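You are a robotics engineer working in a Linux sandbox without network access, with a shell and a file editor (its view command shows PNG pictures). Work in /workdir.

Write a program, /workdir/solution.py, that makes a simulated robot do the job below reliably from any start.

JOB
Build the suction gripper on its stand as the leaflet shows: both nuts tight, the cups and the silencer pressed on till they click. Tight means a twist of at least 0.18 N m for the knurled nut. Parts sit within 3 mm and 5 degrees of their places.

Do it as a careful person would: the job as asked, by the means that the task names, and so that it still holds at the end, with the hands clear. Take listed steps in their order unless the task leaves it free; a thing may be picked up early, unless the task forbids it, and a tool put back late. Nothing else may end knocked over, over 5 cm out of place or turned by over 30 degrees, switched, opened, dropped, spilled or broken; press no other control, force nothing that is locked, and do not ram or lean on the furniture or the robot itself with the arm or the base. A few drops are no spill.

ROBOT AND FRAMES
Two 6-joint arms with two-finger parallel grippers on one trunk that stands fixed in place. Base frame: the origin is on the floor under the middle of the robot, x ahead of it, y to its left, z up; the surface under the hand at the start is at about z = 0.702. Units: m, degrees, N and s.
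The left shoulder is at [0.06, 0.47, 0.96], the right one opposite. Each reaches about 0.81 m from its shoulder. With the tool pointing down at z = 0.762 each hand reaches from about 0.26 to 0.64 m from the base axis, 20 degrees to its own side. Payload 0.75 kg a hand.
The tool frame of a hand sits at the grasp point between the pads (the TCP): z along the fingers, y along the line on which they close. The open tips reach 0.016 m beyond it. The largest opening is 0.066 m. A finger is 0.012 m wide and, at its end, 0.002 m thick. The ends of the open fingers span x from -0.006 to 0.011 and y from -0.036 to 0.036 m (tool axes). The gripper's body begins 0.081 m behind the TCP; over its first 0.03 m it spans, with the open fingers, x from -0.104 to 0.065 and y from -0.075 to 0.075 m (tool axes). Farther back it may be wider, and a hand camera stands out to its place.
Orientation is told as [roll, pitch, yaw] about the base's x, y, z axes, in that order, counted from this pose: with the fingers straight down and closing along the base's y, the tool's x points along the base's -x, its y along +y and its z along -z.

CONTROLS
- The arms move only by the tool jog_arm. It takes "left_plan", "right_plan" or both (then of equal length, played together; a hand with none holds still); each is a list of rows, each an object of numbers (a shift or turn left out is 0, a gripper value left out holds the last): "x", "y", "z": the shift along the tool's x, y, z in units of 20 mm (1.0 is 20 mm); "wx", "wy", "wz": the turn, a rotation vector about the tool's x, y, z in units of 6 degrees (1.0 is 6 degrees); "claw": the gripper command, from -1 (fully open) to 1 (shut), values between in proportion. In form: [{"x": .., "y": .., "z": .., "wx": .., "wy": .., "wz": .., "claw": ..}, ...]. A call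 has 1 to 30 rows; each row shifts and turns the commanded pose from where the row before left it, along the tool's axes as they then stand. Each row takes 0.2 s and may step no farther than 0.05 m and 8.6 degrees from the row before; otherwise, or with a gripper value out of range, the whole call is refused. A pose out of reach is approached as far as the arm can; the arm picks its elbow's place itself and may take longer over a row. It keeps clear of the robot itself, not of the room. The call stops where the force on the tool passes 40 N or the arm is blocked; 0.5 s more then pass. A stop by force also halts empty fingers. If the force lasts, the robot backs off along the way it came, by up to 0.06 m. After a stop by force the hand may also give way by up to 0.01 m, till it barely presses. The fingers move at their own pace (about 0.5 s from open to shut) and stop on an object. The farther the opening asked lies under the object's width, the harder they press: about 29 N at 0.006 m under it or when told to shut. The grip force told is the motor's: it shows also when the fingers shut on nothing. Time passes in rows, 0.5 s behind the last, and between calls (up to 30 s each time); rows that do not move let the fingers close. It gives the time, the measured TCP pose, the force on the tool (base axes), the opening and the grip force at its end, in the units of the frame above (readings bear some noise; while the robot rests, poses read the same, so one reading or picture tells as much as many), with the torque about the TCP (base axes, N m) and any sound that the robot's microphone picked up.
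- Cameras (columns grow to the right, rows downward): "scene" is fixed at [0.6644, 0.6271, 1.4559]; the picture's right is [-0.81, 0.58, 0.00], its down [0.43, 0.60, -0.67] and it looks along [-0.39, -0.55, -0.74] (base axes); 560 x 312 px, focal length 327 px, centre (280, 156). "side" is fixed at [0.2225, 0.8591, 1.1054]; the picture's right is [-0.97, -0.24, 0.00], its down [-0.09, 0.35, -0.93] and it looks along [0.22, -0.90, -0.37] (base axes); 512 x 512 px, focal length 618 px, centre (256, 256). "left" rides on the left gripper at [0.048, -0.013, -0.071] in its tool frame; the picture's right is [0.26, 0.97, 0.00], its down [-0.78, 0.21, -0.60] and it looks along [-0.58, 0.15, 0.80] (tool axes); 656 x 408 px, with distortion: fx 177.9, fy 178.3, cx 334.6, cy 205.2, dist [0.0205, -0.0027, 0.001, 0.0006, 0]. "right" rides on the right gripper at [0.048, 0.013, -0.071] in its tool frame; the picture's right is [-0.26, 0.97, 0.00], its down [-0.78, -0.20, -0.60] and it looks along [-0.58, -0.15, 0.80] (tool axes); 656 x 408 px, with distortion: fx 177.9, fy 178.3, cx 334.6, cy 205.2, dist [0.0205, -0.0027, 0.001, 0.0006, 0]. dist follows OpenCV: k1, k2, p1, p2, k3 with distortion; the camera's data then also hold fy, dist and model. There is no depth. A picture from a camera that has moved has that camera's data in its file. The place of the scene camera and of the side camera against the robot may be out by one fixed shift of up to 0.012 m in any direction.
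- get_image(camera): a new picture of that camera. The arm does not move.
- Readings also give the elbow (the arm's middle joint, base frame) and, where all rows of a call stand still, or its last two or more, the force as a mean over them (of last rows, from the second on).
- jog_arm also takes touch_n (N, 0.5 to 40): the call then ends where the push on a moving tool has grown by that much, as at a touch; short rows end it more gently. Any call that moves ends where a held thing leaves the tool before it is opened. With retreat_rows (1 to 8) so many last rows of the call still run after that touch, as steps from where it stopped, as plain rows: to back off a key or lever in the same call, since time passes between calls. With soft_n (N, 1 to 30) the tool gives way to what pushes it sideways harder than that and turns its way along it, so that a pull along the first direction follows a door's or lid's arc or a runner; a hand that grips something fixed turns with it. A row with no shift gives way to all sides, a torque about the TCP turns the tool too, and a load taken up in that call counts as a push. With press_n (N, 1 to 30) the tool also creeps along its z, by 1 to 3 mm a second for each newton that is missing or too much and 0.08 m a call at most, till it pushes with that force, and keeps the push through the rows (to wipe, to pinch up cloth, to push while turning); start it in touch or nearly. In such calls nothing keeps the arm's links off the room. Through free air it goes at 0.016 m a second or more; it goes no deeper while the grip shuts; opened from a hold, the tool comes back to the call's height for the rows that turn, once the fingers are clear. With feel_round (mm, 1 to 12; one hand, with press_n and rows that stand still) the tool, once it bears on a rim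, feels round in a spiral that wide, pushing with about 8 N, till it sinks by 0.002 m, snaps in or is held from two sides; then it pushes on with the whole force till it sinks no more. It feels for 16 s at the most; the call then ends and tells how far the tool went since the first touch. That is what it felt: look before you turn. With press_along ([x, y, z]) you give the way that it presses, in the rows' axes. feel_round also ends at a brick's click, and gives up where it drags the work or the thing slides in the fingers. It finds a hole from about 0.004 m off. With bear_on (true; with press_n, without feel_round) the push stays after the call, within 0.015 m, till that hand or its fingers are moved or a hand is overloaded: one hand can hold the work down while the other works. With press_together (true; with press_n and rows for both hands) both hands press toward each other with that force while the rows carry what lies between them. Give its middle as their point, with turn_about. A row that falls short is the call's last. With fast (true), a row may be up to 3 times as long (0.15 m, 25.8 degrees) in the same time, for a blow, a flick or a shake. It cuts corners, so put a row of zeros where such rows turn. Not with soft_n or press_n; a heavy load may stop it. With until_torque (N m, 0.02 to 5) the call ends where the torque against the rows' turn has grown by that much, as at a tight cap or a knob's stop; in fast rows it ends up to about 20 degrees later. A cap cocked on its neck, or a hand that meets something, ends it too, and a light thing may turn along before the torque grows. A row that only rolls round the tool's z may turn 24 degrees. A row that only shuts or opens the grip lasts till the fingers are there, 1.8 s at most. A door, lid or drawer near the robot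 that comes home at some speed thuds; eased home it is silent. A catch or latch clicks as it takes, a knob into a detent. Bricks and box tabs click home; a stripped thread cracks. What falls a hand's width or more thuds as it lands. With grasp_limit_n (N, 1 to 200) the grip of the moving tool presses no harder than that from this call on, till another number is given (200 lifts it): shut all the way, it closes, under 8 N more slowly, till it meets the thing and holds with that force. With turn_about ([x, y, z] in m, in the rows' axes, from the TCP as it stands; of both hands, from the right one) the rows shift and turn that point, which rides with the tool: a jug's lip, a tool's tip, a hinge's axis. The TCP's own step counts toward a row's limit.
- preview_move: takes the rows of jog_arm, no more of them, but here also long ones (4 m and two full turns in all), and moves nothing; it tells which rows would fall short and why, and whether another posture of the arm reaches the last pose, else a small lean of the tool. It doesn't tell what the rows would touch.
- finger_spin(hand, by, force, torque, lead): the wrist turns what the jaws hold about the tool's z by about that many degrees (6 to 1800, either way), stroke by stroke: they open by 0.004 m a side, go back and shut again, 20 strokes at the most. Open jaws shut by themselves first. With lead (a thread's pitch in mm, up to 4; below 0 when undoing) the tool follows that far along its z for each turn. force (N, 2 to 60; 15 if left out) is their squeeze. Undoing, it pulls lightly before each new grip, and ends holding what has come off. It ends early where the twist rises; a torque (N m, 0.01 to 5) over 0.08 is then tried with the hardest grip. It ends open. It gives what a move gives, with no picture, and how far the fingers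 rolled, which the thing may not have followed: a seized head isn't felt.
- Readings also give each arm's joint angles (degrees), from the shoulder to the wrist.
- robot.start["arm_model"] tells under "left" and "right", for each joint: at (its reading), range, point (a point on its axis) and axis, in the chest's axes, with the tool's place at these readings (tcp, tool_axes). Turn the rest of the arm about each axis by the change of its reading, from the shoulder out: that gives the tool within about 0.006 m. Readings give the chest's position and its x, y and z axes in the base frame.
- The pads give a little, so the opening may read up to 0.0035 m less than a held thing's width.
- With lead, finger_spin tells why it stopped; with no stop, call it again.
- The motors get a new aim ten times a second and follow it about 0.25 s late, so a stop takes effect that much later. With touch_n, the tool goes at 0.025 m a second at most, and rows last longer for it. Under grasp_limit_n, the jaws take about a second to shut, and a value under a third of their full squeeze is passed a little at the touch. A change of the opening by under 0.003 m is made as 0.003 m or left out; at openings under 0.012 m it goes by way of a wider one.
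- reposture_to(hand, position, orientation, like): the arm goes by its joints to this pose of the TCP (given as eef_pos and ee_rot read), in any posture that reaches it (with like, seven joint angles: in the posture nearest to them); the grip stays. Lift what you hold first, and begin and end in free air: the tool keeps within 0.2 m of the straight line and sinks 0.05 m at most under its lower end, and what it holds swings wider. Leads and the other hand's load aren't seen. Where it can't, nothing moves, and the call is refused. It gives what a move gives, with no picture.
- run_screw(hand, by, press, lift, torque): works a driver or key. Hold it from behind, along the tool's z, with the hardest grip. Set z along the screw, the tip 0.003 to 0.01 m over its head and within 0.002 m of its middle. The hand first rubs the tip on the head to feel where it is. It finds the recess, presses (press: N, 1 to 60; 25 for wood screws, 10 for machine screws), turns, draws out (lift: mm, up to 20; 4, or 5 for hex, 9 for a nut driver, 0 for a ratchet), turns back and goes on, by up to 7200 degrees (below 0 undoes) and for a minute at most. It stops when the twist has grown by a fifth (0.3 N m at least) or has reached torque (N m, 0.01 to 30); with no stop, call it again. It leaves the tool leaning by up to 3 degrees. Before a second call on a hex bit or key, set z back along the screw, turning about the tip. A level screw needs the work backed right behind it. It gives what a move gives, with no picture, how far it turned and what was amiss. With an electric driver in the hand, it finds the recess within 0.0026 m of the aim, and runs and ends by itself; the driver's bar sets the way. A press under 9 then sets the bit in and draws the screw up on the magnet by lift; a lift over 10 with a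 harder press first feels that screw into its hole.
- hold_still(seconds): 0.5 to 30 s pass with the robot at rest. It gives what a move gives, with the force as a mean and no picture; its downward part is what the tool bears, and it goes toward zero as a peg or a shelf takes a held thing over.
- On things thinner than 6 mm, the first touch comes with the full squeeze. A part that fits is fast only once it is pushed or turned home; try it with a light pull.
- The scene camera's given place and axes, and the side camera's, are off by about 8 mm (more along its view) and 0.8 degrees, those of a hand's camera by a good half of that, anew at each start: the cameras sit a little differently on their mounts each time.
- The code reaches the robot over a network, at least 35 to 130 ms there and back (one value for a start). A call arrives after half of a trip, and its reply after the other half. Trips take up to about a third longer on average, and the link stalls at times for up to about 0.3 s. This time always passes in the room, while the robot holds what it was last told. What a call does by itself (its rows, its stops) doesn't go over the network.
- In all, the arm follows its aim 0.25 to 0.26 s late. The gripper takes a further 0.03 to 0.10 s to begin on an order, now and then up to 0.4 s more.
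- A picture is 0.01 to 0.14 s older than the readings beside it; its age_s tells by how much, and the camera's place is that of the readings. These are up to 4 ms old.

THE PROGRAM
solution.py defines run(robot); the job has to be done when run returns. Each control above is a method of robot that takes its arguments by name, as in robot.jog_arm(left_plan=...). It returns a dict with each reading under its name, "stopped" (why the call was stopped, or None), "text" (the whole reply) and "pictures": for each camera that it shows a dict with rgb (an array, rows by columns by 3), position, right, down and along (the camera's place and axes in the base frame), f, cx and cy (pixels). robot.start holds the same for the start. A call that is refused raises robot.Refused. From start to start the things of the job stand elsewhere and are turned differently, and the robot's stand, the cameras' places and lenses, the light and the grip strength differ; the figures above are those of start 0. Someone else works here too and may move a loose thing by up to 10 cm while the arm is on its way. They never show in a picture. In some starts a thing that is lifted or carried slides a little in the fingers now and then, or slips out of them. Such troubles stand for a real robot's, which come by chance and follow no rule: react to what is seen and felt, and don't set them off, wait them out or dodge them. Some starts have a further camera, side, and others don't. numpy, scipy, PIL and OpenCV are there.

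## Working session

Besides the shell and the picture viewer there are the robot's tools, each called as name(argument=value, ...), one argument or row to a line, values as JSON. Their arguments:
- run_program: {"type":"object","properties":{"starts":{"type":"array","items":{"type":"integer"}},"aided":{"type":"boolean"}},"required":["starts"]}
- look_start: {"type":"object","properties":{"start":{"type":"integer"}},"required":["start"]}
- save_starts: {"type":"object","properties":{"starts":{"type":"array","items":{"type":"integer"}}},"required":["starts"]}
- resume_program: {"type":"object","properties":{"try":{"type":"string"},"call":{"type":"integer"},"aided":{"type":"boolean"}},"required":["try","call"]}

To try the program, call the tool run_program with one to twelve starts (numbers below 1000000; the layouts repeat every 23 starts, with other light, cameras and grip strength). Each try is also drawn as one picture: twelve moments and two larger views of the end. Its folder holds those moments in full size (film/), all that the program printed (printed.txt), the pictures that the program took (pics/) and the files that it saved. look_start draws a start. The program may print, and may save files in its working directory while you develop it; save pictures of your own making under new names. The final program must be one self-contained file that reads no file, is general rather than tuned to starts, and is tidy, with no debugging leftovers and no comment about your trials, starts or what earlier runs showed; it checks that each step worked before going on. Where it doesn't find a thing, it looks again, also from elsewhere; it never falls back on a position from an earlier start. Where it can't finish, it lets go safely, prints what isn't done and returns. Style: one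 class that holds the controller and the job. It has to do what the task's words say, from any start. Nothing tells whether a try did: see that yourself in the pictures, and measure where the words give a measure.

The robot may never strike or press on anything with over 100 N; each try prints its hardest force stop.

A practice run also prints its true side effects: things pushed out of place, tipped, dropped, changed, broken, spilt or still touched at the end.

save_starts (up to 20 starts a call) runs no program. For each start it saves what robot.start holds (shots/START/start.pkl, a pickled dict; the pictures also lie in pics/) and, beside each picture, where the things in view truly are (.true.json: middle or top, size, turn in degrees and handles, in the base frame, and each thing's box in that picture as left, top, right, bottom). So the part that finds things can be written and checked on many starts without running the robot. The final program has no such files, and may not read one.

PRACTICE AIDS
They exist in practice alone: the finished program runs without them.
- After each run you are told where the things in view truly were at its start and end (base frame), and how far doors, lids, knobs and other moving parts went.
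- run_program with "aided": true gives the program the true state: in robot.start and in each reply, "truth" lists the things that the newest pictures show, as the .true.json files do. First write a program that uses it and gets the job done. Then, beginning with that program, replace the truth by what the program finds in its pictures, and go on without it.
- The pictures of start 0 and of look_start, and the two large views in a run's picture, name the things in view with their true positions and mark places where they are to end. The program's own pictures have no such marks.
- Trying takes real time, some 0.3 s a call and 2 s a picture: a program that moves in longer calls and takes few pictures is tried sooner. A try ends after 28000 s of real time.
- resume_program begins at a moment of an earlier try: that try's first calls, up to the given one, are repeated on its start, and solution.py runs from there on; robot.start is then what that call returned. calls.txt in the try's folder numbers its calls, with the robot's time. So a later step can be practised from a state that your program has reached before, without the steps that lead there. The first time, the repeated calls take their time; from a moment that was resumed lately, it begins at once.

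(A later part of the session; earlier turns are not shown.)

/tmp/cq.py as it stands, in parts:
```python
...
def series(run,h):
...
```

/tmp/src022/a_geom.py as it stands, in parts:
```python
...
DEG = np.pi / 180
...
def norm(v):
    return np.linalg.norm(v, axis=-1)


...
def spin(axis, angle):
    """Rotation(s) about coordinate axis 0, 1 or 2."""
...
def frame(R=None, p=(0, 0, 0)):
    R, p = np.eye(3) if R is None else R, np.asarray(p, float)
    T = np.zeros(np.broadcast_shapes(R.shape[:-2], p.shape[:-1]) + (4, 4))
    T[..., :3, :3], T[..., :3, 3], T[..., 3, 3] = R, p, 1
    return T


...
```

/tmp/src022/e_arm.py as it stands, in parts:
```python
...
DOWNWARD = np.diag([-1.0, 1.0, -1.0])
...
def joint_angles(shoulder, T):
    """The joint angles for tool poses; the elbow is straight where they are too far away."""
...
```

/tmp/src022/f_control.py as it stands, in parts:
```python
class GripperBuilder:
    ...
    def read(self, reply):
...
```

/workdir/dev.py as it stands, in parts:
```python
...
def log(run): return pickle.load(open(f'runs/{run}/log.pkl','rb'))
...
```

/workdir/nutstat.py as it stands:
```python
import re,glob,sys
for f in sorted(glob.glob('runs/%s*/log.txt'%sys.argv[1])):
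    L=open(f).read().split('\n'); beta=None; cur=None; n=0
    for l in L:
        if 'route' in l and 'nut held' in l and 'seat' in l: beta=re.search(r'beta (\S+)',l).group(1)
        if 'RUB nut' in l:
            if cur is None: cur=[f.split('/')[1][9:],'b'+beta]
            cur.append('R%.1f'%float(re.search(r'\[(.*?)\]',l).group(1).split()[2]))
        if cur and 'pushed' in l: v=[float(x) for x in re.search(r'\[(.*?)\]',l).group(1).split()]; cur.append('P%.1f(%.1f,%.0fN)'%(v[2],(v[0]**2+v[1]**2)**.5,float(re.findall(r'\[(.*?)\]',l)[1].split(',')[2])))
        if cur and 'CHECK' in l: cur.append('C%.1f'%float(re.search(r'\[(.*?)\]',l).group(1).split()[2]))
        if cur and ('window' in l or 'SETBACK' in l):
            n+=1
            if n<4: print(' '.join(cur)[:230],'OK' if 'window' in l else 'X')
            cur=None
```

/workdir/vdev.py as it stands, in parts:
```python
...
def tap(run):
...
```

```bash
cd /workdir && cat > /tmp/cq2.py <<'EOF'
import sys; sys.path.insert(0,'/tmp')
from cq import *
np.set_printoptions(suppress=True,linewidth=200,precision=2)
run,h=sys.argv[1:3]; step=int(sys.argv[3])
S=series(run,h); last=-99
for o in S:
    halted=o.r['stopped'] or 'out of reach' in o.r['text']
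    if halted or (o.rows>8 and o.n-last>step):
        last=o.n; print(o.n,o.rows,np.round(o.P[:3,3]*1e3),'q',np.round(o.q/DEG),'c-q',np.round((o.qc-o.q)/DEG,1),'C-P',np.round((o.C-o.P)[:3,3]*1e3),(o.r['stopped'] or ('OOR' if halted else ''))[:20])
    if o.n>int(sys.argv[4]): break
EOF
python3 /tmp/cq2.py 022_start26 left 14 720 | cut -c1-150
```

```text
7 10 [278. 448. 981.] q [ -5. -25. 130.  -0.  75.  -6.] c-q [0.4 0.  0.1 0.5 0.  0.6] C-P [-0.  3. -0.] 
23 24 [469.  18. 823.] q [-57.  67.  28.  30.  85. -86.] c-q [-0.2 -1.4  3.5 -0.1 -1.7 -1.3] C-P [-4.  1. -4.] 
39 16 [380. 250. 809.] q [-34.  23. 110.  -0.  47.  28.] c-q [ 0.3  0.4  0.6  0.3 -0.2 -0.1] C-P [-2.  4. -5.] 
55 30 [593. 478. 836.] q [ -4.  40.  73.  15.  62. -76.] c-q [-0.3 -0.2 -0.3  1.3  0.  -1.2] C-P [3. 1. 4.] 
93 9 [360. 319. 838.] q [-27.  12. 121.   0.  48. -10.] c-q [-0.7  0.4 -0.4  0.5  0.  -0.9] C-P [ 0. -4. -1.] 
109 30 [357. 322. 825.] q [-18.  11. 127. -23.  40.  99.] c-q [ 0.4 -0.9  0.1  0.4 -0.1  0.3] C-P [3. 2. 4.] 
152 21 [420. 219. 762.] q [ -45.   30.  121.   88.   22. -120.] c-q [-0.4  0.9  0.1  1.   0.1 -1.6] C-P [-3.  0. -6.] 
177 24 [505.  12. 769.] q [-38.  60.  55. -37.  48.  76.] c-q [-0.2 -0.8  0.7 -1.  -1.2  0.8] C-P [ 1. -4.  7.] 
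204 24 [523.  71. 827.] q [-40.  49.  60.  -1.  54.   7.] c-q [-0.3 -0.4  1.2  0.  -1.5  0.1] C-P [-2. -2. -1.] 
225 16 [392. 293. 806.] q [ -42.   29.  106.   30.   62. -132.] c-q [-0.6 -0.8  0.9  0.4  0.1 -0.9] C-P [-3. -0.  3.] 
245 14 [523.  19. 803.] q [-49.  56.  54.  22.  48. -45.] c-q [ 0.1 -0.5  1.3 -0.  -1.  -0.1] C-P [-1.  1. -1.] 
268 29 [522. -29. 825.] q [-51.  57.  50.  21.  41. -32.] c-q [-0.1 -0.8  1.5  0.2 -1.6 -0.2] C-P [-2. -1.  2.] 
284 22 [522. -29. 806.] q [-51.  56.  58.  27.  29. -38.] c-q [ 0.  -0.1  0.8  0.  -1.2 -0.1] C-P [-1. -1. -1.] 
308 21 [487.  71. 829.] q [-45.  43.  70.   7.  49. -17.] c-q [-0.1  0.1  0.1  0.2 -0.7  0. ] C-P [ 1. -2. -1.] 
328 19 [359. 351. 810.] q [ -32.   19.  120.   21.   54. -135.] c-q [ 0.1  0.5  1.1  0.5 -0.4 -0.4] C-P [-6.  6. -6.] 
347 14 [491.  19. 800.] q [-49.  57.  49.  12.  59. -37.] c-q [-0.1 -0.6  1.5 -0.2 -1.4  0.2] C-P [-2. -1. -2.] 
372 28 [487. -32. 825.] q [-48.  55.  50.  -7.  48.  17.] c-q [-0.4 -0.4  1.1 -0.1 -1.1 -0.2] C-P [-4. -2. -1.] 
393 16 [496. 297. 796.] q [-25.  33.  95.  10.  46. -62.] c-q [-0.2 -1.   0.9  0.8 -0.4 -1.2] C-P [-1.  1.  5.] 
413 19 [505. 107. 802.] q [-38.  48.  65.  -5.  57.  26.] c-q [-0.4 -0.2  1.   0.2 -0.8 -0.2] C-P [-4. -1. -3.] 
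435 30 [430. 141. 792.] q [-42.  39.  85.   0.  53.  76.] c-q [-0.4  0.1  0.1  0.2 -0.5  0.1] C-P [-1. -2. -2.] 
559 18 [372. 114. 760.] q [-36.  37. 107. -66.  34. 111.] c-q [-0.4  0.5  0.1 -1.6 -0.8  1.9] C-P [-1. -3. -3.] 
578 14 [500. 119. 789.] q [-26.  43.  96. -90.  36. -53.] c-q [-0.2  0.3  0.7 -0.8  0.3  1.7] C-P [-6. -1. -5.] 
609 18 [485.  92. 848.] q [-51.  55.  48.  29.  83. -97.] c-q [-0.4  0.3  0.7  0.3 -0.3 -0.7] C-P [-3. -0. -6.] 
624 9 [509. 114. 823.] q [-38.  56.  44.   0.  81. -37.] c-q [-0.2 -1.   2.1  0.  -1.7  0.1] C-P [-2. -0. -1.] 
645 26 [499. 111. 800.] q [-39.  55.  51.  -0.  74. 157.] c-q [-0.1 -2.   2.5  0.  -1.6  0.3] C-P [-2. -0.  7.] 
661 26 [507. 110. 798.] q [-39.  58.  46.  -0.  77. -36.] c-q [-0.1 -2.6  3.4  0.2 -2.4 -1. ] C-P [-1.  0.  9.] 
678 27 [502. 109. 800.] q [-39.  56.  50.  -0.  75. 157.] c-q [-0.3 -2.9  3.5  0.1 -2.4  0.4] C-P [-2. -1. 11.] 
698 26 [501. 104. 807.] q [-40.  55.  50.  -0.  74. 157.] c-q [ 0.2 -2.2  3.5  0.3 -2.3  0.6] C-P [-0.  4.  5.] 
713 26 [509. 109. 794.] q [-39.  58.  46.  -0.  76. -37.] c-q [ 0.  -2.5  3.2  0.4 -1.9 -0.2] C-P [-0.  2.  9.] 
```

```bash
cd /workdir && cat > /tmp/cq3.py <<'EOF'
import sys; sys.path.insert(0,'/workdir')
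from vdev import *
np.set_printoptions(suppress=True,linewidth=200,precision=2)
def series(st,L,h,alpha):
    sh=np.add(st['chest position'],st['arm_model'][h]['point'][1])
    def pose(r):
        roll,pitch,yaw=np.radians(r[h+'_ee_rot']); return frame(spin(2,yaw)@spin(1,pitch)@spin(0,roll)@DOWNWARD,r[h+'_eef_pos'])
    C=pose(st); out=[]
    for l in L:
        r=l['r']
        if l['name']=='jog_arm' and h+'_plan' in l['kw']:
            for row in l['kw'][h+'_plan']:
                v=np.array([row['x'],row['y'],row['z']])*0.02; w=np.array([row['wx'],row['wy'],row['wz']])*6*DEG
                C=C@frame(cv2.Rodrigues(w)[0],cv2.Rodrigues(w*alpha)[0]@v)
            P=pose(r)
            if r['stopped'] or 'out of reach' in r['text']: C=P
            out.append(Record(n=l['n'],rows=len(l['kw'][h+'_plan']),C=C,P=P,qc=joint_angles(sh,C),q=joint_angles(sh,P),r=r,kw=l['kw']))
    return out
st,L=tap('022_start26')
S=series(st,L,'left',0)
for o in S:
    if o.n>620 and o.rows>20 and o.q[5]>2.5: print(o.n,np.round((o.qc-o.q)/DEG,1),np.round((o.C-o.P)[:3,3]*1e3),o.kw.get('until_torque'),o.r['stopped'])
print([ (l['n'],l['r']['text'][:200]) for l in L if l['n']==661])
EOF
python3 /tmp/cq3.py | cut -c1-250 | head -50
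```

```text
629 [-0.2 -2.1  2.1 -0.  -1.2  0.4] [-1. -1. 10.] 0.14 None
635 [-0.4 -2.5  2.9  0.  -0.9  0.2] [-6. -0.  9.] 0.14 None
645 [-0.1 -2.   2.5  0.  -1.6  0.3] [-2. -0.  7.] 0.14 None
652 [-0.3 -2.   2.5  0.3 -1.4 -0.1] [-2.  0.  7.] 0.14 None
659 [-0.3 -2.1  2.6  0.1 -1.9 -0. ] [-2. -2.  7.] 0.14 None
663 [-0.3 -2.5  3.   0.2 -1.8  0.2] [-3. -1. 10.] 0.14 None
668 [-0.2 -2.8  3.5  0.1 -2.2  0.3] [-2. -0. 10.] 0.14 None
673 [-0.3 -2.8  3.2  0.3 -2.2  0.1] [-2. -1. 12.] 0.14 None
678 [-0.3 -2.9  3.5  0.1 -2.4  0.4] [-2. -1. 11.] 0.14 None
684 [ 0.1 -2.2  3.4  0.3 -1.9  0.4] [-2.  4.  4.] 0.14 None
698 [ 0.2 -2.2  3.5  0.3 -2.3  0.6] [-0.  4.  5.] 0.14 None
711 [-0.2 -2.5  3.5  0.3 -2.4  0.3] [-3.  0.  7.] 0.14 None
718 [ 0.5 -1.8  4.   0.6 -2.1  0.4] [-1. 10. -3.] 0.14 None
730 [-0.4 -3.   3.9  0.4 -2.6  0.6] [-3. -1. 10.] 0.14 None
736 [-0.2 -2.2  3.3  0.4 -3.5  0.4] [ 1. -2.  5.] 0.14 None
743 [-0.1 -2.1  2.8  0.4 -3.6  0.5] [ 3. -2.  6.] 0.14 None
749 [ 0.2 -2.3  3.9  0.8 -2.3  0.5] [-1.  7.  3.] 0.14 None
764 [ 0.1 -2.7  3.7  0.6 -2.3  0.4] [-1.  4.  8.] 0.14 None
778 [ 0.  -2.7  4.   0.6 -2.5  0.7] [-1.  4.  7.] 0.14 None
795 [ 0.1 -2.7  3.9  0.6 -2.2  0.7] [-1.  5.  7.] 0.14 None
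812 [ 0.2 -2.8  4.1  0.6 -2.7  0.5] [-0.  5.  7.] 0.14 None
826 [ 0.1 -2.8  4.2  0.6 -2.8  0.5] [-1.  4.  7.] 0.14 None
842 [ 0.1 -3.1  4.2  0.5 -4.7  0.8] [ 5. -0.  9.] 0.14 None
848 [ 0.1 -2.8  4.4  0.6 -2.9  0.7] [-1.  4.  6.] 0.14 None
862 [-0.  -3.1  4.6  0.7 -2.9  0.4] [-2.  4.  7.] 0.14 None
876 [-0.  -3.2  4.7  0.6 -3.2  0.6] [-1.  3.  8.] 0.14 None
889 [ 0.1 -3.1  4.5  0.7 -2.7  0.5] [-1.  5.  8.] 0.14 None
903 [ 0.1 -3.6  5.4  0.6 -3.3  0.4] [-2.  5.  9.] 0.14 None
918 [-0.  -3.5  5.1  0.7 -3.   0.6] [-3.  5.  9.] 0.14 None
[(661, 'time_s: 984.7\nleft_eef_pos: [0.5074, 0.1103, 0.7979]\nleft_ee_rot: [0.2, 0.7, -2.3]\nleft_wrist_force: [4.5, -3.0, -1.7]\nleft_moment: [0.04, -0.04, -0.07]\nleft_grip_width: 0.0402\nleft_grip_force: 0.0\nle')]
```

```bash
cd /workdir && cat >> /tmp/cq3.py <<'EOF'
print('----')
for alpha in (0,0.05,0.1,0.5,1):
    S=series(st,L,'left',alpha)
    print(alpha,[ (o.n,np.round((o.qc-o.q)[1:5]/DEG,1).tolist()) for o in S if o.n in (204,413,629,678,778,918)])
rows=[l for l in L if l['n']==663][0]['kw']['left_plan']; print(rows[:2])
EOF
python3 /tmp/cq3.py | sed -n '/----/,$p' | cut -c1-330
```

```text
----
0 [(204, [-0.4, 1.2, 0.0, -1.5]), (413, [-0.2, 1.0, 0.2, -0.8]), (629, [-2.1, 2.1, -0.0, -1.2]), (678, [-2.9, 3.5, 0.1, -2.4]), (778, [-2.7, 4.0, 0.6, -2.5]), (918, [-3.5, 5.1, 0.7, -3.0])]
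0.05 [(204, [-1.7, 3.3, 0.2, -2.3]), (413, [-4.1, 8.2, 0.5, -4.1]), (629, [-8.2, 13.7, 0.0, -6.7]), (678, [-9.2, 15.4, 0.2, -7.9]), (778, [-9.4, 16.5, 0.7, -8.2]), (918, [-10.6, 18.4, 0.9, -9.1])]
0.1 [(204, [-2.8, 5.2, 0.4, -3.1]), (413, [-7.6, 14.4, 0.9, -6.9]), (629, [-13.2, 22.9, 0.1, -10.9]), (678, [-14.4, 24.8, 0.3, -12.2]), (778, [-14.8, 26.3, 0.9, -12.7]), (918, [-16.3, 28.7, 1.0, -13.8])]
0.5 [(204, [-11.1, 18.1, 2.4, -7.8]), (413, [-25.5, 42.4, 7.3, -17.3]), (629, [-34.4, 57.8, 0.7, -24.4]), (678, [-36.8, 61.4, 1.6, -26.0]), (778, [-39.1, 65.3, 2.7, -26.6]), (918, [-42.1, 69.9, 2.9, -28.3])]
1 [(204, [-19.3, 29.7, 5.5, -10.9]), (413, [-23.9, 33.3, 14.5, -6.3]), (629, [-20.5, 28.8, 1.0, -8.7]), (678, [-23.9, 34.6, 2.1, -10.7]), (778, [-26.6, 39.2, 2.9, -11.0]), (918, [-28.7, 42.2, 3.1, -11.9])]
[{'x': 0.14153425775066397, 'y': -0.22420043592497746, 'z': -0.03377444089163184, 'wx': 0.007304547838744374, 'wy': -0.008849173612201723, 'wz': 1.3317499103132227, 'claw': 1.0}, {'x': -0.05366690895362014, 'y': -0.0673031545504868, 'z': 0.21879151669383368, 'wx': -0.004415146813776319, 'wy': 0.00940712855857457, 'wz': 1.2534770
```

```bash
cd /workdir; sed -n '/^def directions/,/^def fallen/p' src/d_zfind.py; python3 nutstat.py 022 | cut -c1-200
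```

```text
def directions(tilts, count):
    return [spin(2, 2 * np.pi * k / count) @ spin(1, tilt * DEG)
            for tilt in tilts for k in range(count if tilt % 180 else 1)]


def identify(views, kind, point, others):
    """The pose near a point in which views show a small part best, out of all the ways it may lie."""
    s = SHAPES[kind]
    turns = directions((0, 90), 12)[:7] + directions((35,), 5) if kind in RINGS else (
        directions((0, 180, 90), 12) + directions((50, 130), 7))
    finds = [Record(T=frame(R, point - R @ (s.centre + UP * along))) for R in turns
             for along in {'stem': (-0.014, 0.01), 'silencer': (0.007,)}.get(kind, (0,))]
    for keep, some, shift, turn in ((7, views[:1], 4, 13), (2, views[:3], 3, 10), (1, views, 1.5, 5)):
        tried = []
        for found in finds:
            cov, axis = spread(shift, turn), found.T[:3, 2]
            cov[:3, :3] += np.outer(axis, axis) * (shift / 20 * s.radius) ** 2
            tried.append(fit_views(some, s, found.T, cov, others))
            sunk = TABLE - apply(tried[-1].T, s.points)[:, 2].min()
            tried[-1].merit -= 5 * len(some) * max(sunk / MM - shift - 2, 0)
        finds = sorted(tried, key=lambda found: -found.merit)[:keep]
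    return finds[0]


def fallen_plate(views, kind, last, others):
26 b-38 R-7.6 P-8.0(1.2,9N) R0.9 P0.8(7.7,8N) R-4.4 P-7.1(1.0,4N) C-5.5 C-5.6 C-5.3 X
28 b19 R-1.3 P-1.2(3.6,6N) R1.0 P-0.8(1.8,6N) R-0.7 P-1.2(5.5,6N) R-0.5 P-0.8(4.0,5N) R1.1 P-0.8(2.6,2N) R1.1 P-0.2(5.5,2N) X
28 b24 R-0.7 P-0.5(3.2,8N) R-4.1 P-4.3(2.3,10N) C-0.7 C-0.3 OK
28 b18 R-2.8 P-4.8(2.0,6N) C-2.3 OK
33 b18 R-1.8 P-5.4(0.9,6N) C-2.0 OK
33 b-37 R-3.8 P-4.0(1.0,11N) C-2.7 OK
35 b7 R-2.6 P-2.4(3.2,9N) C-3.1 OK
35 b13 R-2.7 P-5.9(1.2,5N) C-4.0 OK
37 b33 R-4.3 P-4.3(0.9,7N) C-1.0 C-0.9 OK
37 b-37 R-5.3 P-8.1(1.7,7N) R-3.8 P-7.7(0.7,3N) C-5.9 C-6.2 C-6.1 X
37 b10 R-5.3 P-9.2(0.5,4N) R-3.3 P-8.9(0.2,1N) R-2.4 P-7.7(0.6,1N) C-7.3 C-6.8 C-6.5 X
38 b9 R-2.0 P-2.6(2.4,12N) C-4.2 C-4.8 OK
38 b18 R-2.9 P-4.6(1.5,10N) C-1.3 OK
39 b9 R-4.8 P-5.2(1.1,13N) C-0.4 OK
39 b9 R-3.9 P-5.0(1.4,10N) C-0.4 C-0.2 OK
40 b18 R-1.8 P-1.9(2.4,14N) P-1.9(2.6,12N) P-1.8(2.2,13N) R-1.3 P-1.5(5.9,8N) R-0.0 P-2.0(3.6,8N) R-4.1 P-5.4(2.2,10N) C-1.4 OK
40 b26 R-0.9 P-1.1(4.8,8N) R-1.8 P-4.8(2.0,5N) C-0.9 OK
41 b18 R0.4 P-1.3(2.2,3N) P-1.4(2.2,5N) P-1.4(2.1,8N) R-1.6 P-4.9(2.1,2N) C-1.7 OK
41 b6 R-5.2 P-4.6(1.4,11N) C4.6 C4.8 OK
42 b9 R-2.6 P-2.5(3.7,7N) R-0.5 P-2.5(2.6,4N) C-1.4 OK
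42 b9 R0.2 P-5.4(1.5,5N) C-1.2 OK
43 b-30 R-3.5 P-6.0(2.3,7N) C-5.1 C-2.9 OK
43 b-35 R-2.9 P-2.9(1.7,6N) C-3.3 C-3.0 OK
44 b-35 R-4.7 P-8.4(0.4,4N) R-4.8 P-9.3(0.4,6N) R-5.5 P-9.4(1.0,8N) R-4.7 P-8.8(1.3,4N) R-3.6 P-8.6(1.2,7N) R-4.9 P-8.6(1.5,6N) X
44 b-36 R-7.1 P-9.7(0.6,10N) R-5.4 P-9.1(0.6,9N) R-7.3 P-9.5(0.8,11N) R-5.8 P-8.9(0.3,6N) R-5.1 P-9.1(1.0,9N) R-6.0 P-9.1(0.6,9N) X
44 b-39 R-5.6 P-8.8(0.7,6N) R-3.6 P-8.4(0.7,2N) R-4.8 P-8.4(1.1,7N) R-4.9 P-7.9(0.6,7N) C-6.2 C-6.0 C-6.1 X
```

```bash
cd /workdir && cat > /tmp/ff.py <<'EOF'
import sys,re; sys.path.insert(0,'/workdir')
from vdev import *
np.set_printoptions(suppress=True,linewidth=200,precision=1)
for run in sorted(os.listdir('/workdir/runs')):
    if run.startswith('022'):
        st,L=tap(run); F=[]; 
        for l in L:
            if l['name']=='jog_arm':
                h='left' if 'left_plan' in l['kw'] else 'right'; r=l['r']
                if r[h+'_eef_pos'][2]>0.83 and len(l['kw'][h+'_plan'])>1 and r[h+'_grip_width']>0.03: F.append(norm(np.array(r[h+'_wrist_force'])))
                s=r.get('stopped') or ''
                if s and 'torque' not in s and 'twist' not in s and 'left the tool' not in s: print('   STOP',l['n'],h[0],s[:70],np.round(np.array(r[h+'_eef_pos'])*1e3),r[h+'_ee_rot'],len(l['kw'][h+'_plan']))
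        H=[norm(np.array(eval(re.findall(r'\[.*?\]',x)[1]))) for x in open('/workdir/runs/%s/log.txt'%run) if 'HELD BACK' in x]
        print(run,len(F),np.percentile(F,[50,90,99,100]),'held',np.sort(H)[-5:])
EOF
python3 /tmp/ff.py
```

```text
022_start26 65 [ 3.5  8.  10.1 10.8] held [ 9.7  9.8  9.9 10.1 10.8]
022_start28 30 [ 5.9  9.4 12.3 13. ] held [10.6 10.7 10.9 11.1 13. ]
022_start33 28 [3.2 6.4 7.9 8.2] held [ 8.7  9.3 10.5 12.1 17.9]
022_start35 56 [3.3 6.3 7.9 8.2] held [ 9.3 10.7 11.2 11.7 28.1]
022_start37 56 [ 3.1  7.4 11.5 11.5] held [ 9.   9.   9.2  9.4 10.8]
022_start38 38 [ 5.2  9.  10.4 10.6] held [ 9.9  9.9 10.6 10.8 11.4]
   STOP 954 r stopped in row 4 (right hand): the force on the tool passed its limit  [475. -59. 797.] [-2.2, -7.6, 50.2] 4
   STOP 955 r stopped in row 5 (right hand): the force on the tool passed its limit  [473. -63. 797.] [-2.0, -6.9, 59.4] 5
022_start39 44 [3.5 7.2 8.6 9.2] held [ 9.8  9.8 10.4 10.5 11.4]
022_start40 46 [4.4 8.1 8.7 8.9] held [ 8.1  8.6  8.8 10.5 13.2]
   STOP 863 r stopped in row 1 (right hand): the force on the tool passed its limit  [ 264. -392.  720.] [4.6, 13.2, -3.8] 1
   STOP 873 r stopped in row 6 (right hand): the force on the tool passed its limit  [ 262. -397.  721.] [6.3, 9.3, -18.9] 6
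022_start41 45 [3.1 5.7 7.6 8.3] held [ 9.4 11.2 11.7 14.8 31.8]
022_start42 33 [3.3 7.8 8.6 8.7] held [ 8.5  9.9 10.1 10.2 10.3]
022_start43 34 [4.  7.2 8.3 8.8] held [ 9.2  9.5  9.7 10.4 12.1]
022_start44 52 [3.1 7.  8.5 8.8] held [11.4 26.5 27.4 30.3 33.7]
```

```bash
cd /workdir && python3 /tmp/cq.py 022_start39 right 940 962 | cut -c1-170; grep -n '#95[0-9]\|#94[0-9]' -A6 runs/022_start39/log.txt | grep -v 'manifold\|keeper' | sed 's/  */ /g' | cut -c1-200 | head -24; echo; python3 /tmp/cq.py 022_start41 right 858 876 | cut -c1-170;  grep -n '#85[0-9]' -A22 runs/022_start41/log.txt | grep -v 'manifold\|keeper' | sed 's/  */ /g' | cut -c1-200 | tail -32
```

```text
940 20 [497.9 -55.2 797. ] q [41.46 59.43 43.46] -79 c-q [0. 0. 0. 0. 0. 0.] [-4.0, -3.0, 0.1] w24 stopped in row 2 (ri
941 1 [497.3 -55.4 797.7] q [41.47 59.63 42.9 ] -79 c-q [-0.01 -0.2   0.56 -0.02 -0.75  0.66] [-3.0, -2.5, -0.2] w40 
942 8 [500.2 -61.7 799.7] q [42.9  53.16 55.71] -20 c-q [ 0.71 -1.33  0.66 -0.35 -0.66  1.77] [5.0, 4.8, -1.7] w40 
943 2 [499.4 -62.4 798.2] q [42.87 53.08 56.16] -19 c-q [ 0.14  0.13 -0.46 -0.34 -0.24  1.55] [-2.6, -2.3, -0.7] w40 
944 1 [497.1 -65.4 794.1] q [42.9  52.83 57.42] -19 c-q [ 0.58 -1.28  0.8   0.03 -0.66  0.69] [5.5, 5.0, -1.3] w40 
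945 1 [499.7 -67.4 794.4] q [42.53 52.73 57.61] -20 c-q [ 0.95 -1.17  0.61 -0.17 -0.29  1.14] [5.6, 3.3, 0.1] w24 
946 5 [493.5 -68.1 794.7] q [44.62 52.76 57.45] 14 c-q [ 0.74  0.27 -1.37 -0.44 -1.57  1.87] [-14.9, -14.7, 3.2] w17 
947 1 [499.1 -61.9 799.3] q [44.72 52.77 56.79] 14 c-q [ 0.63  0.26 -0.71 -0.15 -0.14  1.37] [-2.5, -3.6, 0.6] w40 
948 4 [499.9 -61.5 802.1] q [42.93 52.66 56.25] -18 c-q [ 0.08  0.55 -0.54 -0.2  -0.13  0.85] [-5.1, -4.2, 1.5] w40 
949 1 [500.3 -61.5 802.5] q [42.89 52.63 56.26] -18 c-q [ 0.12  0.58 -0.54 -0.24 -0.07  0.92] [-4.6, -4.6, 0.9] w40 
950 2 [496.8 -65.1 797.9] q [42.94 52.21 57.94] -19 c-q [ 0.56 -1.1   0.38 -0.04 -0.54  0.72] [6.7, 4.1, -2.1] w40 
951 1 [499.7 -68.8 798. ] q [42.54 51.82 58.74] -19 c-q [ 0.96 -0.71 -0.42  0.15  0.25  0.68] [7.4, 4.9, -0.5] w23 
952 4 [491.1 -70.5 797. ] q [44.7  52.26 57.88] 14 c-q [ 0.66  0.76 -1.78 -0.19 -2.29  1.47] [-20.2, -19.7, 7.6] w3 
953 1 [478.6 -52.5 797.1] q [46.7  52.62 57.22] 15 c-q [-1.34  0.4  -1.12 -0.49 -1.97  0.53] [-15.6, -10.4, 3.9] w40 
954 4 [474.6 -58.6 796.9] q [45.32 52.56 56.99] -4 c-q [0. 0. 0. 0. 0. 0.] [-1.6, -0.1, -0.3] w40 stopped in row 4 (ri
955 5 [473.2 -62.7 796.8] q [44.67 52.08 57.88] -14 c-q [0. 0. 0. 0. 0. 0.] [-0.8, -1.3, 5.3] w40 stopped in row 5 (ri
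956 1 [473.3 -62.7 796.7] q [44.64 51.96 58.17] -14 c-q [ 0.02  0.13 -0.29 -0.04  0.35 -0.07] [-1.0, 0.7, 4.4] w39 
957 2 [471.9 -64.7 818.3] q [44.68 48.56 60.54] -14 c-q [ 0.16 -0.92 -0.14 -0.07  1.02 -0.02] [5.5, 4.7, -1.6] w40 
958 2 [471.7 -66.8 841.9] q [44.71 45.77 61.24] -13 c-q [ 0.27 -1.14 -0.33  0.19  0.47 -0.15] [1.1, 0.5, -1.9] w40 
960 1 [471.6 -66.8 842.2] q [44.72 45.73 61.26] -13 c-q [ 0.26 -1.1  -0.35  0.19  0.45 -0.16] [1.3, 0.6, -2.7] w40 
961 8 [504.4 -65.4 829.5] q [40.47 57.62 40.61] -80 c-q [-0.1   1.36 -2.09  0.22  1.76 -0.71] [-6.3, -6.8, 0.4] w40 
889: #959 right [473.1 -81.03 842.59]
891- CHECK nut q 0.67 [-0.06 -0.07 -0.05 -0.74 1.86 -0. ]
892- window right 150.00000000000003 1.0 0.1
893- #962 right [506.05 -78.72 832.45]
895- stroke 24/150 h 0.0 w 24.3 24.1 {'until_torque': 0.14} [-0.79 0.29 -0.08] -0.23 in row 5 (right hand): the torque grew b [] []

858 2 [ 271.5 -394.2  741.2] q [ 13.38  20.9  139.96] 4 c-q [-1.08  1.36 -1.34 -1.11  0.61  0.16] [-1.6, -0.1, 1.4] w42 
859 1 [ 272.3 -394.9  743.4] q [ 12.98  20.39 140.01] 4 c-q [-0.89  0.12 -0.49 -1.57  0.53  0.63] [1.1, 1.3, -3.5] w42 
861 1 [ 267.1 -394.4  739.3] q [ 12.87  21.32 140.42] 2 c-q [-0.95  1.3  -0.6  -1.94  0.33  0.68] [1.0, 0.5, 2.5] w42 
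862 4 [ 263.6 -391.2  720.3] q [ 13.94  25.49 140.48] 0 c-q [-0.82  2.04 -0.53 -1.52 -0.62  0.15] [-0.5, -3.6, 26.7] w42 
863 1 [ 263.8 -391.6  720.5] q [ 13.47  25.44 140.6 ] 0 c-q [0. 0. 0. 0. 0. 0.] [-0.7, 0.0, 7.7] w42 stopped in row 1 (ri
864 1 [ 263.8 -391.6  720.5] q [ 13.47  25.44 140.6 ] 0 c-q [0. 0. 0. 0. 0. 0.] [-1.4, 1.1, 6.4] w42 
865 2 [ 272.6 -400.5  734. ] q [ 11.47  22.92 139.25] 2 c-q [-0.03 -1.12 -0.16  0.03  0.04  0.33] [-0.8, 0.8, -2.4] w42 
866 5 [ 275.5 -404.7  780.4] q [ 11.03  13.05 138.91] 6 c-q [-0.37 -0.5  -0.56 -0.07  0.19  0.17] [-1.1, -0.5, -1.3] w42 
867 1 [ 275.7 -404.7  780.6] q [ 11.02  13.03 138.87] 6 c-q [-0.37 -0.48 -0.52 -0.05  0.13  0.16] [-0.4, 0.6, -3.2] w42 
868 2 [ 274.1 -407.5  755. ] q [  8.61  18.32 139.72] 13 c-q [-0.4   0.4   0.28  0.17 -0.27  0.53] [0.6, 0.9, 1.3] w42 
870 2 [ 267.2 -402.5  742.3] q [  8.03  19.51 143.48] 4 c-q [-0.2   0.67  0.11  0.4  -0.1  -0.35] [1.0, 1.4, 2.4] w42 
872 1 [ 268.5 -399.3  741. ] q [  9.77  18.64 145.36] 4 c-q [ 0.61 -0.81  0.45 -0.11 -0.29  0.82] [2.3, -0.3, -2.4] w42 
873 6 [ 262.4 -397.1  720.9] q [ 10.49  23.45 145.91] -2 c-q [0. 0. 0. 0. 0. 0.] [0.0, -0.7, 4.0] w42 stopped in row 6 (ri
874 1 [ 262.2 -397.4  721.9] q [ 10.52  23.18 145.94] -1 c-q [-0.03  0.27 -0.03  0.78 -0.21 -0.61] [1.3, 0.2, -3.4] w42 
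875 2 [ 263.5 -399.7  745.6] q [  9.84  17.14 146.41] 4 c-q [-0.14  0.27  0.19  0.4  -0.9  -0.3 ] [2.2, 0.2, -2.9] w42 
876 5 [ 262.6 -400.9  798.9] q [  9.66   3.76 146.54] 14 c-q [ 0.18  0.28 -0.7   0.22 -0.41 -0.06] [-0.8, -0.6, -3.0] w42 
869: #857 right [ 266.03 -391.02 760.18]
870- nut 0.80/94 q0.47 [-0.3 -0. -1.9 5.2 3.4 0.1]
871- #860 right [ 271.97 -395.37 742.61]
872- nut 0.83/96 q0.49 [-0.2 0.5 -0.7 0.6 -0. -0.1]
873- SETBACK the arm was stopped on its way ['stopped in row 1 (right hand): the force on the tool passed its limit at 40 N (the readings are from after the stop); the commanded pose is now the measur
874- route nut [ 257.38 -393.67 704.19] 5.6 right skew 0 toll 0.0 beta -10 h 8 seat
875- #869 right [ 273.39 -408.31 754.21]
876- nut 0.86/101 q0.60 [-0.3 0.5 -0.4 2.7 -2.2 -0.6]
877- #871 right [ 266.39 -403.15 741.21]
878- nut 0.84/99 q0.54 [ 1. 0. 0.6 -1.3 -3.2 -0.7]
879- SETBACK the arm was stopped on its way ['stopped in row 6 (right hand): the force on the tool passed its limit at 42 N (the readings are from after the stop); the commanded pose is now the measur
880- route nut [ 257.91 -393.21 704.35] 6.2 right skew 0 toll 0.0 beta -10 h 8 seat
881- #879 right [ 266.16 -399.28 761.98]
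882- nut 0.89/103 q0.64 [ 0.5 -0. 0.1 0.4 -0.8 -0. ]
883- #881 right [ 263. -396.71 743.1 ]
884- nut 0.84/97 q0.57 [-0.5 -0.1 1.3 -2. 4.2 -0.9]
885- HELD BACK [-2.38 1.22 -1.19 -0.08 0.45 0.22] [2.9, -8.0, 30.6]
886- shut nut miss [ 2.12 1.36 1.89 0.14 0.37 -0.27] w 24.5 29.1
887- #892 right [ 269.87 -397.1 770.92]
888- nut 0.82/87 q0.67 [-0.5 -0.1 1.2 -0.2 2. 0.2]
889- route nut held 2.8 right skew 0 toll 0.0 beta -8 h 8 seat
890- #894 right [ 459.72 -174.95 821.72]
891- nut 0.79/83 q0.50 [ 0. -0.1 -0.2 0.7 0.7 -0. ]
```

```bash
cd /workdir && for s in 28 33 35 37 38 39 40 41 42 43; do echo -n "$s: "; grep 'stroke' runs/022_start$s/log.txt | awk '{split($2,a,"/"); if (a[2]<=31) printf "%s:%s>%s ", a[1],$6,$7; else if (index($0,"torque grew")) printf "| S%s ",a[1]}'; echo; done; grep 'stroke' runs/022_start39/log.txt | sed 's/  */ /g' | cut -c1-150 | tail -22
```

```text
28: | S74 29:24.5>24.5 29:24.5>24.5 30:24.5>24.5 30:24.5>24.5 30:24.5>24.5 30:24.5>24.5 29:24.5>24.5 | S16 30:24.5>24.5 30:24.5>24.5 29:24.5>24.5 30:24.5>24.5 30:24.5>24.5 20:24.5>24.1 30:24.5>24.5 | S110 30:23.9>24.5 30:24.5>24.5 29:24.5>24.5 29:24.5>24.5 29:24.5>24.5 16:24.5>23.9 29:24.5>24.5 
33: | S92 29:23.8>22.4 29:24.2>24.5 29:24.5>24.5 29:24.5>24.5 29:24.5>24.5 16:24.5>23.9 29:24.5>24.5 | S175 29:23.9>24.2 29:24.2>23.9 29:23.9>24.0 30:23.9>23.8 29:23.9>24.0 4:23.9>24.1 29:23.9>24.0 
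35: | S27 29:24.1>24.3 29:24.5>24.3 28:24.5>24.1 29:24.3>24.3 29:24.3>24.1 24:24.3>23.9 29:24.3>24.1 | S163 30:24.5>24.5 29:24.5>23.9 29:24.5>23.9 29:24.5>24.1 29:24.3>23.9 22:24.3>23.9 30:24.3>24.3 
37: | S183 1:6.7>0.0 | S11 29:24.6>24.3 29:24.3>24.3 29:24.3>24.3 29:24.3>24.0 29:24.3>24.3 4:24.3>24.6 29:24.3>24.0 self.stroke(way,:np.pi,>until_torque=SEATED): "solution.py",:stroke> 
38: | S21 30:24.1>24.5 29:24.5>24.7 29:24.5>24.7 29:24.5>24.7 29:24.5>24.7 29:24.5>24.5 29:24.5>24.7 | S3 30:24.5>24.7 29:24.5>24.7 29:24.5>24.5 29:24.5>24.7 29:24.5>24.7 13:24.5>24.1 29:24.5>24.7 | S111 30:0.0>0.0 | S5 30:0.0>0.0 | S3 30:22.1>6.1 30:23.0>18.7 30:22.3>12.2 30:22.1>0.0 30:22.1>11.9 30:22.9>17.5 30:22.1>11.3 | S4 30:22.1>12.6 29:22.0>0.0 | S4 30:24.7>24.7 30:24.7>24.7 29:24.7>24.7 29:24.7>24.7 29:24.7>24.7 15:24.7>24.1 29:24.7>24.7 
39: | S187 30:0.0>0.0 | S7 29:24.5>24.3 29:24.1>24.1 28:24.3>24.1 29:24.3>24.1 28:24.1>24.1 4:24.1>24.5 29:24.1>24.1 | S14 29:24.7>23.8 29:24.5>24.1 29:24.5>24.1 29:24.3>24.1 30:24.0>21.8 29:24.0>17.3 29:24.0>19.0 | S2 30:23.8>17.2 29:23.0>3.2 | S24 30:24.0>22.4 30:24.0>24.0 30:24.0>22.6 30:24.0>22.8 30:24.0>22.6 4:24.0>24.0 30:24.0>24.0 
40: | S184 29:24.1>24.4 28:24.4>24.4 29:24.6>24.6 28:24.6>24.4 29:24.6>24.4 16:24.6>23.7 29:24.6>24.4 | S58 29:23.7>23.7 29:24.6>24.6 29:24.6>24.6 29:24.6>23.9 29:24.6>23.9 18:24.4>23.9 29:24.6>24.6 
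41: | S117 30:23.8>23.1 31:0.0>0.0 | S3 31:24.5>24.5 30:24.5>24.5 30:24.5>24.5 30:24.5>23.4 30:24.5>24.5 15:24.5>24.1 31:24.5>24.5 | S162 30:0.0>0.0 | S56 29:24.1>23.4 29:24.1>24.1 29:24.1>24.1 29:24.1>24.1 29:24.1>24.1 7:24.1>24.1 29:24.1>24.1 
42: | S187 30:24.4>23.9 30:24.4>23.9 30:24.1>23.9 31:23.9>2.9 30:24.1>23.9 3:23.9>23.9 30:24.1>24.1 | S123 29:24.6>24.1 30:24.1>24.1 30:24.1>24.1 29:24.1>23.9 30:23.9>24.1 29:24.1>23.9 30:24.1>24.1 
43: | S179 30:24.1>24.4 29:24.3>24.2 29:24.4>24.4 31:0.0>0.0 | S9 29:24.4>24.3 28:24.4>24.4 29:24.4>24.4 29:24.4>24.4 29:24.4>24.4 5:24.4>24.4 29:24.4>24.4 | S127 30:24.4>24.2 30:24.2>24.1 30:24.2>24.2 29:24.2>24.1 30:24.1>24.2 2:24.1>24.4 29:24.3>24.1 
 stroke 149/150 h 0.0 w 24.0 24.0 {'until_torque': 0.14} [-0.51 0.22 -0.93] 0.11 [] []
 stroke 149/150 h 0.0 w 0.0 0.0 {'until_torque': 0.14} [ 5.13 -0.18 8.09] 0.08 [] []
 stroke 149/150 h 0.0 w 24.0 24.0 {'until_torque': 0.14} [-0.49 0.51 -0.32] 0.19 [] []
 stroke 14/150 h 0.0 w 24.0 24.1 {'until_torque': 0.14} [0.27 0.42 1.02] -0.17 in row 3 (right hand): the torque grew b [] []
 stroke 29/30 h 0.0 w 24.7 23.8 {} [-6.16 -3.2 -0.79] 0.04 [] []
 stroke 29/30 h 0.0 w 24.5 24.1 {} [-4.69 -2.38 -0.54] 0.4 [] []
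 stroke 29/30 h 0.0 w 24.5 24.1 {} [-3.64 -1.81 0.03] 0.35 [] []
 stroke 29/30 h 0.0 w 24.3 24.1 {} [-2.05 -0.91 -3.22] 0.34 [] []
 stroke 30/30 h 0.0 w 24.0 21.8 {} [-7.95 -4.91 -4.09] 0.06 [] []
 stroke 29/30 h 0.0 w 24.0 17.3 {'until_torque': 0.2} [-10.7 -6.97 -2.98] 0.07 [] []
 stroke 29/30 h 0.0 w 24.0 19.0 {} [-9.6 -6.47 -1.79] 0.18 [] []
 stroke 2/150 h 0.0 w 24.1 23.6 {'until_torque': 0.14} [-5.81 6.68 -0.74] -0.17 in row 2 (right hand): the torque grew b [] []
 stroke 30/30 h 0.0 w 23.8 17.2 {} [-11.44 -7.52 -5.63] 0.08 [] []
 stroke 29/30 h 0.0 w 23.0 3.2 {} [-13.93 -9.81 -3.25] -0.05 [] []
 stroke 24/150 h 0.0 w 24.3 24.1 {'until_torque': 0.14} [-0.79 0.29 -0.08] -0.23 in row 5 (right hand): the torque grew b [] []
 stroke 30/30 h 0.0 w 24.0 22.4 {} [-6.97 -4.3 -1.51] 0.12 [] []
 stroke 30/30 h 0.0 w 24.0 24.0 {} [-5.07 -3.4 -0.49] 0.06 [] []
 stroke 30/30 h 0.0 w 24.0 22.6 {} [-6.62 -4.14 -1.92] 0.13 [] []
 stroke 30/30 h 0.0 w 24.0 22.8 {} [-6.8 -4.13 -2.3 ] 0.1 [] []
 stroke 30/30 h 0.0 w 24.0 22.6 {} [-6.7 -4.22 -3.29] 0.08 [] []
 stroke 4/30 h 0.0 w 24.0 24.0 {'until_torque': 0.2} [-3.48 -5.56 -2. ] -0.18 in row 3 (right hand): the torque grew b [] []
 stroke 30/30 h 0.0 w 24.0 24.0 {} [2.1 1.62 5.18] 0.28 [] []
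```

```bash
cd /workdir && cat > /tmp/ff2.py <<'EOF'
import sys,re; sys.path.insert(0,'/workdir')
from vdev import *
np.set_printoptions(suppress=True,linewidth=200,precision=1)
A=[]
for run in sorted(os.listdir('/workdir/runs')):
    if run[:3] in ('021','022'):
        st,L=tap(run); F=[]
        for a,l in zip(L,L[1:]):
            if a['name']=='jog_arm' and l['name']=='get_image':
                h='left' if 'left_plan' in a['kw'] else 'right'; r=a['r']
                if r[h+'_grip_force']<3 and not r['stopped']: F.append([*r[h+'_wrist_force'],r[h+'_joint angles'][3],a['n']])
        F=np.array(F)
        if len(F): A.append(F); k=norm(F[:,:3]).argmax(); print(run,len(F),'|F|',np.percentile(norm(F[:,:3]),[90,100]),'Fz',np.percentile(F[:,2],[0,99,100]),F[k])
EOF
python3 /tmp/ff2.py
```

```text
021_start0 154 |F| [6.5 9.4] Fz [-3.8  2.5  3. ] [   5.1    7.9   -0.9   54.2 1099. ]
021_start1 193 |F| [7.6 9.7] Fz [-3.9  2.6  2.7] [ -8.1   5.1   1.4  39.5 429. ]
021_start11 179 |F| [ 7.2 18. ] Fz [-3.6  2.6  5.1] [-10.6  13.6   5.1  43.7 822. ]
021_start13 167 |F| [7.  9.6] Fz [-3.6  2.6  3. ] [-7.8  5.5  0.6 35.4 21. ]
021_start2 433 |F| [ 7.7 31.9] Fz [-3.8  2.5  7.9] [ -23.5   20.1    7.9   43.7 1048. ]
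021_start22 213 |F| [8.  9.2] Fz [-4.1  2.7  3.2] [ 5.8 -6.7 -2.6 54.4 22. ]
021_start4 143 |F| [ 7.5 10.8] Fz [-3.6  2.6  2.7] [ -7.6  -7.7   0.1  36.8 748. ]
021_start5 160 |F| [8.6 9.9] Fz [-3.7  2.1  2.2] [-7.7 -6.2  0.7 31.2 56. ]
021_start6 158 |F| [ 8.2 10.2] Fz [-4.1  2.6  3.1] [ -6.8   7.6   0.5  38.9 697. ]
021_start7 49 |F| [ 8.4 10. ] Fz [-3.   2.3  2.3] [-7.7 -6.3  0.4 32.4 60. ]
021_start8 361 |F| [ 7.9 10.8] Fz [-4.1  2.4  3.2] [-10.2   3.5   0.8  35.6  39. ]
021_start9 158 |F| [6.4 9.7] Fz [-3.8  2.1  3.1] [  4.9  -8.3  -1.   47.  440. ]
022_start26 145 |F| [ 8.  10.8] Fz [-3.1  2.5  2.7] [  8.1  -7.   -1.7  46.8 654. ]
022_start28 170 |F| [ 8.3 10.1] Fz [-3.8  2.4  2.6] [  -8.9   -4.5    1.3   37.9 1160. ]
022_start33 162 |F| [7.1 9.7] Fz [-3.8  2.5  3.2] [ -5.1   8.2   0.4  42.3 683. ]
022_start35 366 |F| [7.  9.7] Fz [-2.9  2.3  3.3] [  4.6  -8.2  -2.2  49.  181. ]
022_start37 224 |F| [ 7.3 11.4] Fz [-3.7  2.5  3.1] [  9.3  -6.6  -0.9  30.6 182. ]
022_start38 152 |F| [ 8.1 11.3] Fz [-3.1  3.1  3.1] [ 8.   7.6 -2.4 41.1 12. ]
022_start39 176 |F| [ 7.6 10.3] Fz [-3.5  2.3  2.4] [  7.7  -6.4  -2.2  42.3 654. ]
022_start40 144 |F| [7.3 8.9] Fz [-3.5  2.7  2.7] [-6.5 -6.   0.8 31.9 63. ]
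022_start41 206 |F| [6.9 9. ] Fz [-3.5  2.4  2.8] [ -4.7   7.6   0.6  44.9 765. ]
022_start42 159 |F| [ 7.6 11. ] Fz [-3.5  2.3  2.5] [  7.8   7.7  -1.2  44.7 477. ]
022_start43 174 |F| [7.6 9.2] Fz [-3.6  2.5  3.2] [-7.1 -5.8  0.7 43.6 61. ]
022_start44 185 |F| [ 6.6 33.5] Fz [-3.3  2.9 18.1] [ -23.    16.2   18.1   78.1 1127. ]
```

```bash
cd /workdir && cat > /tmp/ns.py <<'EOF'
import re,glob
for f in sorted(glob.glob('runs/022*/log.txt')):
    txt=open(f).read()
    for part in re.split('== seat ',txt):
        if part[:2] in ('10','11'):
            tot=0; C=[]; P=None
            for l in part.split('\n'):
                if 'pushed' in l: P=float(re.search(r'\[(.*?)\]',l).group(1).split()[2]); C=[]
                if 'CHECK' in l: C.append(float(re.search(r'\[(.*?)\]',l).group(1).split()[2]))
                m=re.search(r'stroke (\S+)/(\S+) h (\S+) w (\S+)',l)
                if m and float(m.group(4))>20:
                    tot+=float(m.group(1))
                    if 'torque grew' in l and tot>700: break
            print(f[14:16],part[:2],'P',P,'turns %.2f'%(tot/360),C[:8])
EOF
python3 /tmp/ns.py
```

```text
26 10 P -7.14 turns 7.56 [-5.52, -5.61, -5.35, -0.1, 0.99, 1.05, 0.94, 1.46]
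28 10 P -4.35 turns 5.92 [-0.66, -0.34, -0.99, -0.62, -0.19, -0.8]
28 11 P -4.85 turns 5.90 [-2.26, -0.83, -0.82, -0.55, -0.5, -0.82]
33 10 P -5.39 turns 5.88 [-2.0, -1.39, -0.28, -0.07, -0.24, 0.01]
33 11 P -4.03 turns 5.89 [-2.7, -2.96, -1.61, -1.18, -1.51, -2.47]
35 10 P -2.35 turns 6.02 [-3.15, -0.85, -0.39, -0.34, -0.18, -0.12]
35 11 P -5.92 turns 5.85 [-3.95, -3.02, -1.31, -1.26, -1.3, -2.19]
37 10 P -4.35 turns 5.91 [-1.04, -0.92, -0.13, 0.07, -0.26, -0.77, -0.34]
37 11 P -7.73 turns 45.95 [-7.29, -6.84, -6.55, -0.12, 1.58, 1.58, 2.1, 0.66]
38 10 P -2.59 turns 6.01 [-4.22, -4.83, 0.24, 0.24, 1.48, -0.21, -1.35]
38 11 P -4.59 turns 5.90 [-1.34, -2.2, -0.82, -0.68, -0.78, -1.79]
39 10 P -5.2 turns 5.92 [-0.41, -1.44, -0.14, -0.67, -0.4, -0.58]
39 11 P -5.0 turns 5.84 [-0.43, -0.25, -1.92, -0.65, -0.92, 0.15, -0.82, 1.18]
40 10 P -5.39 turns 5.92 [-1.41, -0.28, 0.23, -0.22, 0.73, -0.09]
40 11 P -4.82 turns 5.84 [-0.89, -1.31, -0.83, -0.47, -0.5]
41 10 P -4.93 turns 5.92 [-1.7, -1.3, -0.76, -0.64, -0.29, -0.53]
41 11 P -4.59 turns 5.85 [4.57, 4.79, -2.83, -2.13, -1.36, -1.58, -2.31]
42 10 P -2.48 turns 5.93 [-1.45, -0.19, -0.23, 0.06, -0.06, -0.07]
42 11 P -5.44 turns 5.95 [-1.16, -1.48, -1.18, -0.45, -0.62, -1.35]
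43 10 P -6.04 turns 5.89 [-5.14, -2.87, -0.25, -0.56, -0.26, -0.49, -0.45]
43 11 P -2.85 turns 5.97 [-3.28, -3.01, -1.43, -0.89, -0.69, -0.35, -1.26]
44 10 P -7.69 turns 32.98 [-6.39, -6.38, -5.85, 2.1, 5.36, 2.8, -4.27, -5.16]
```

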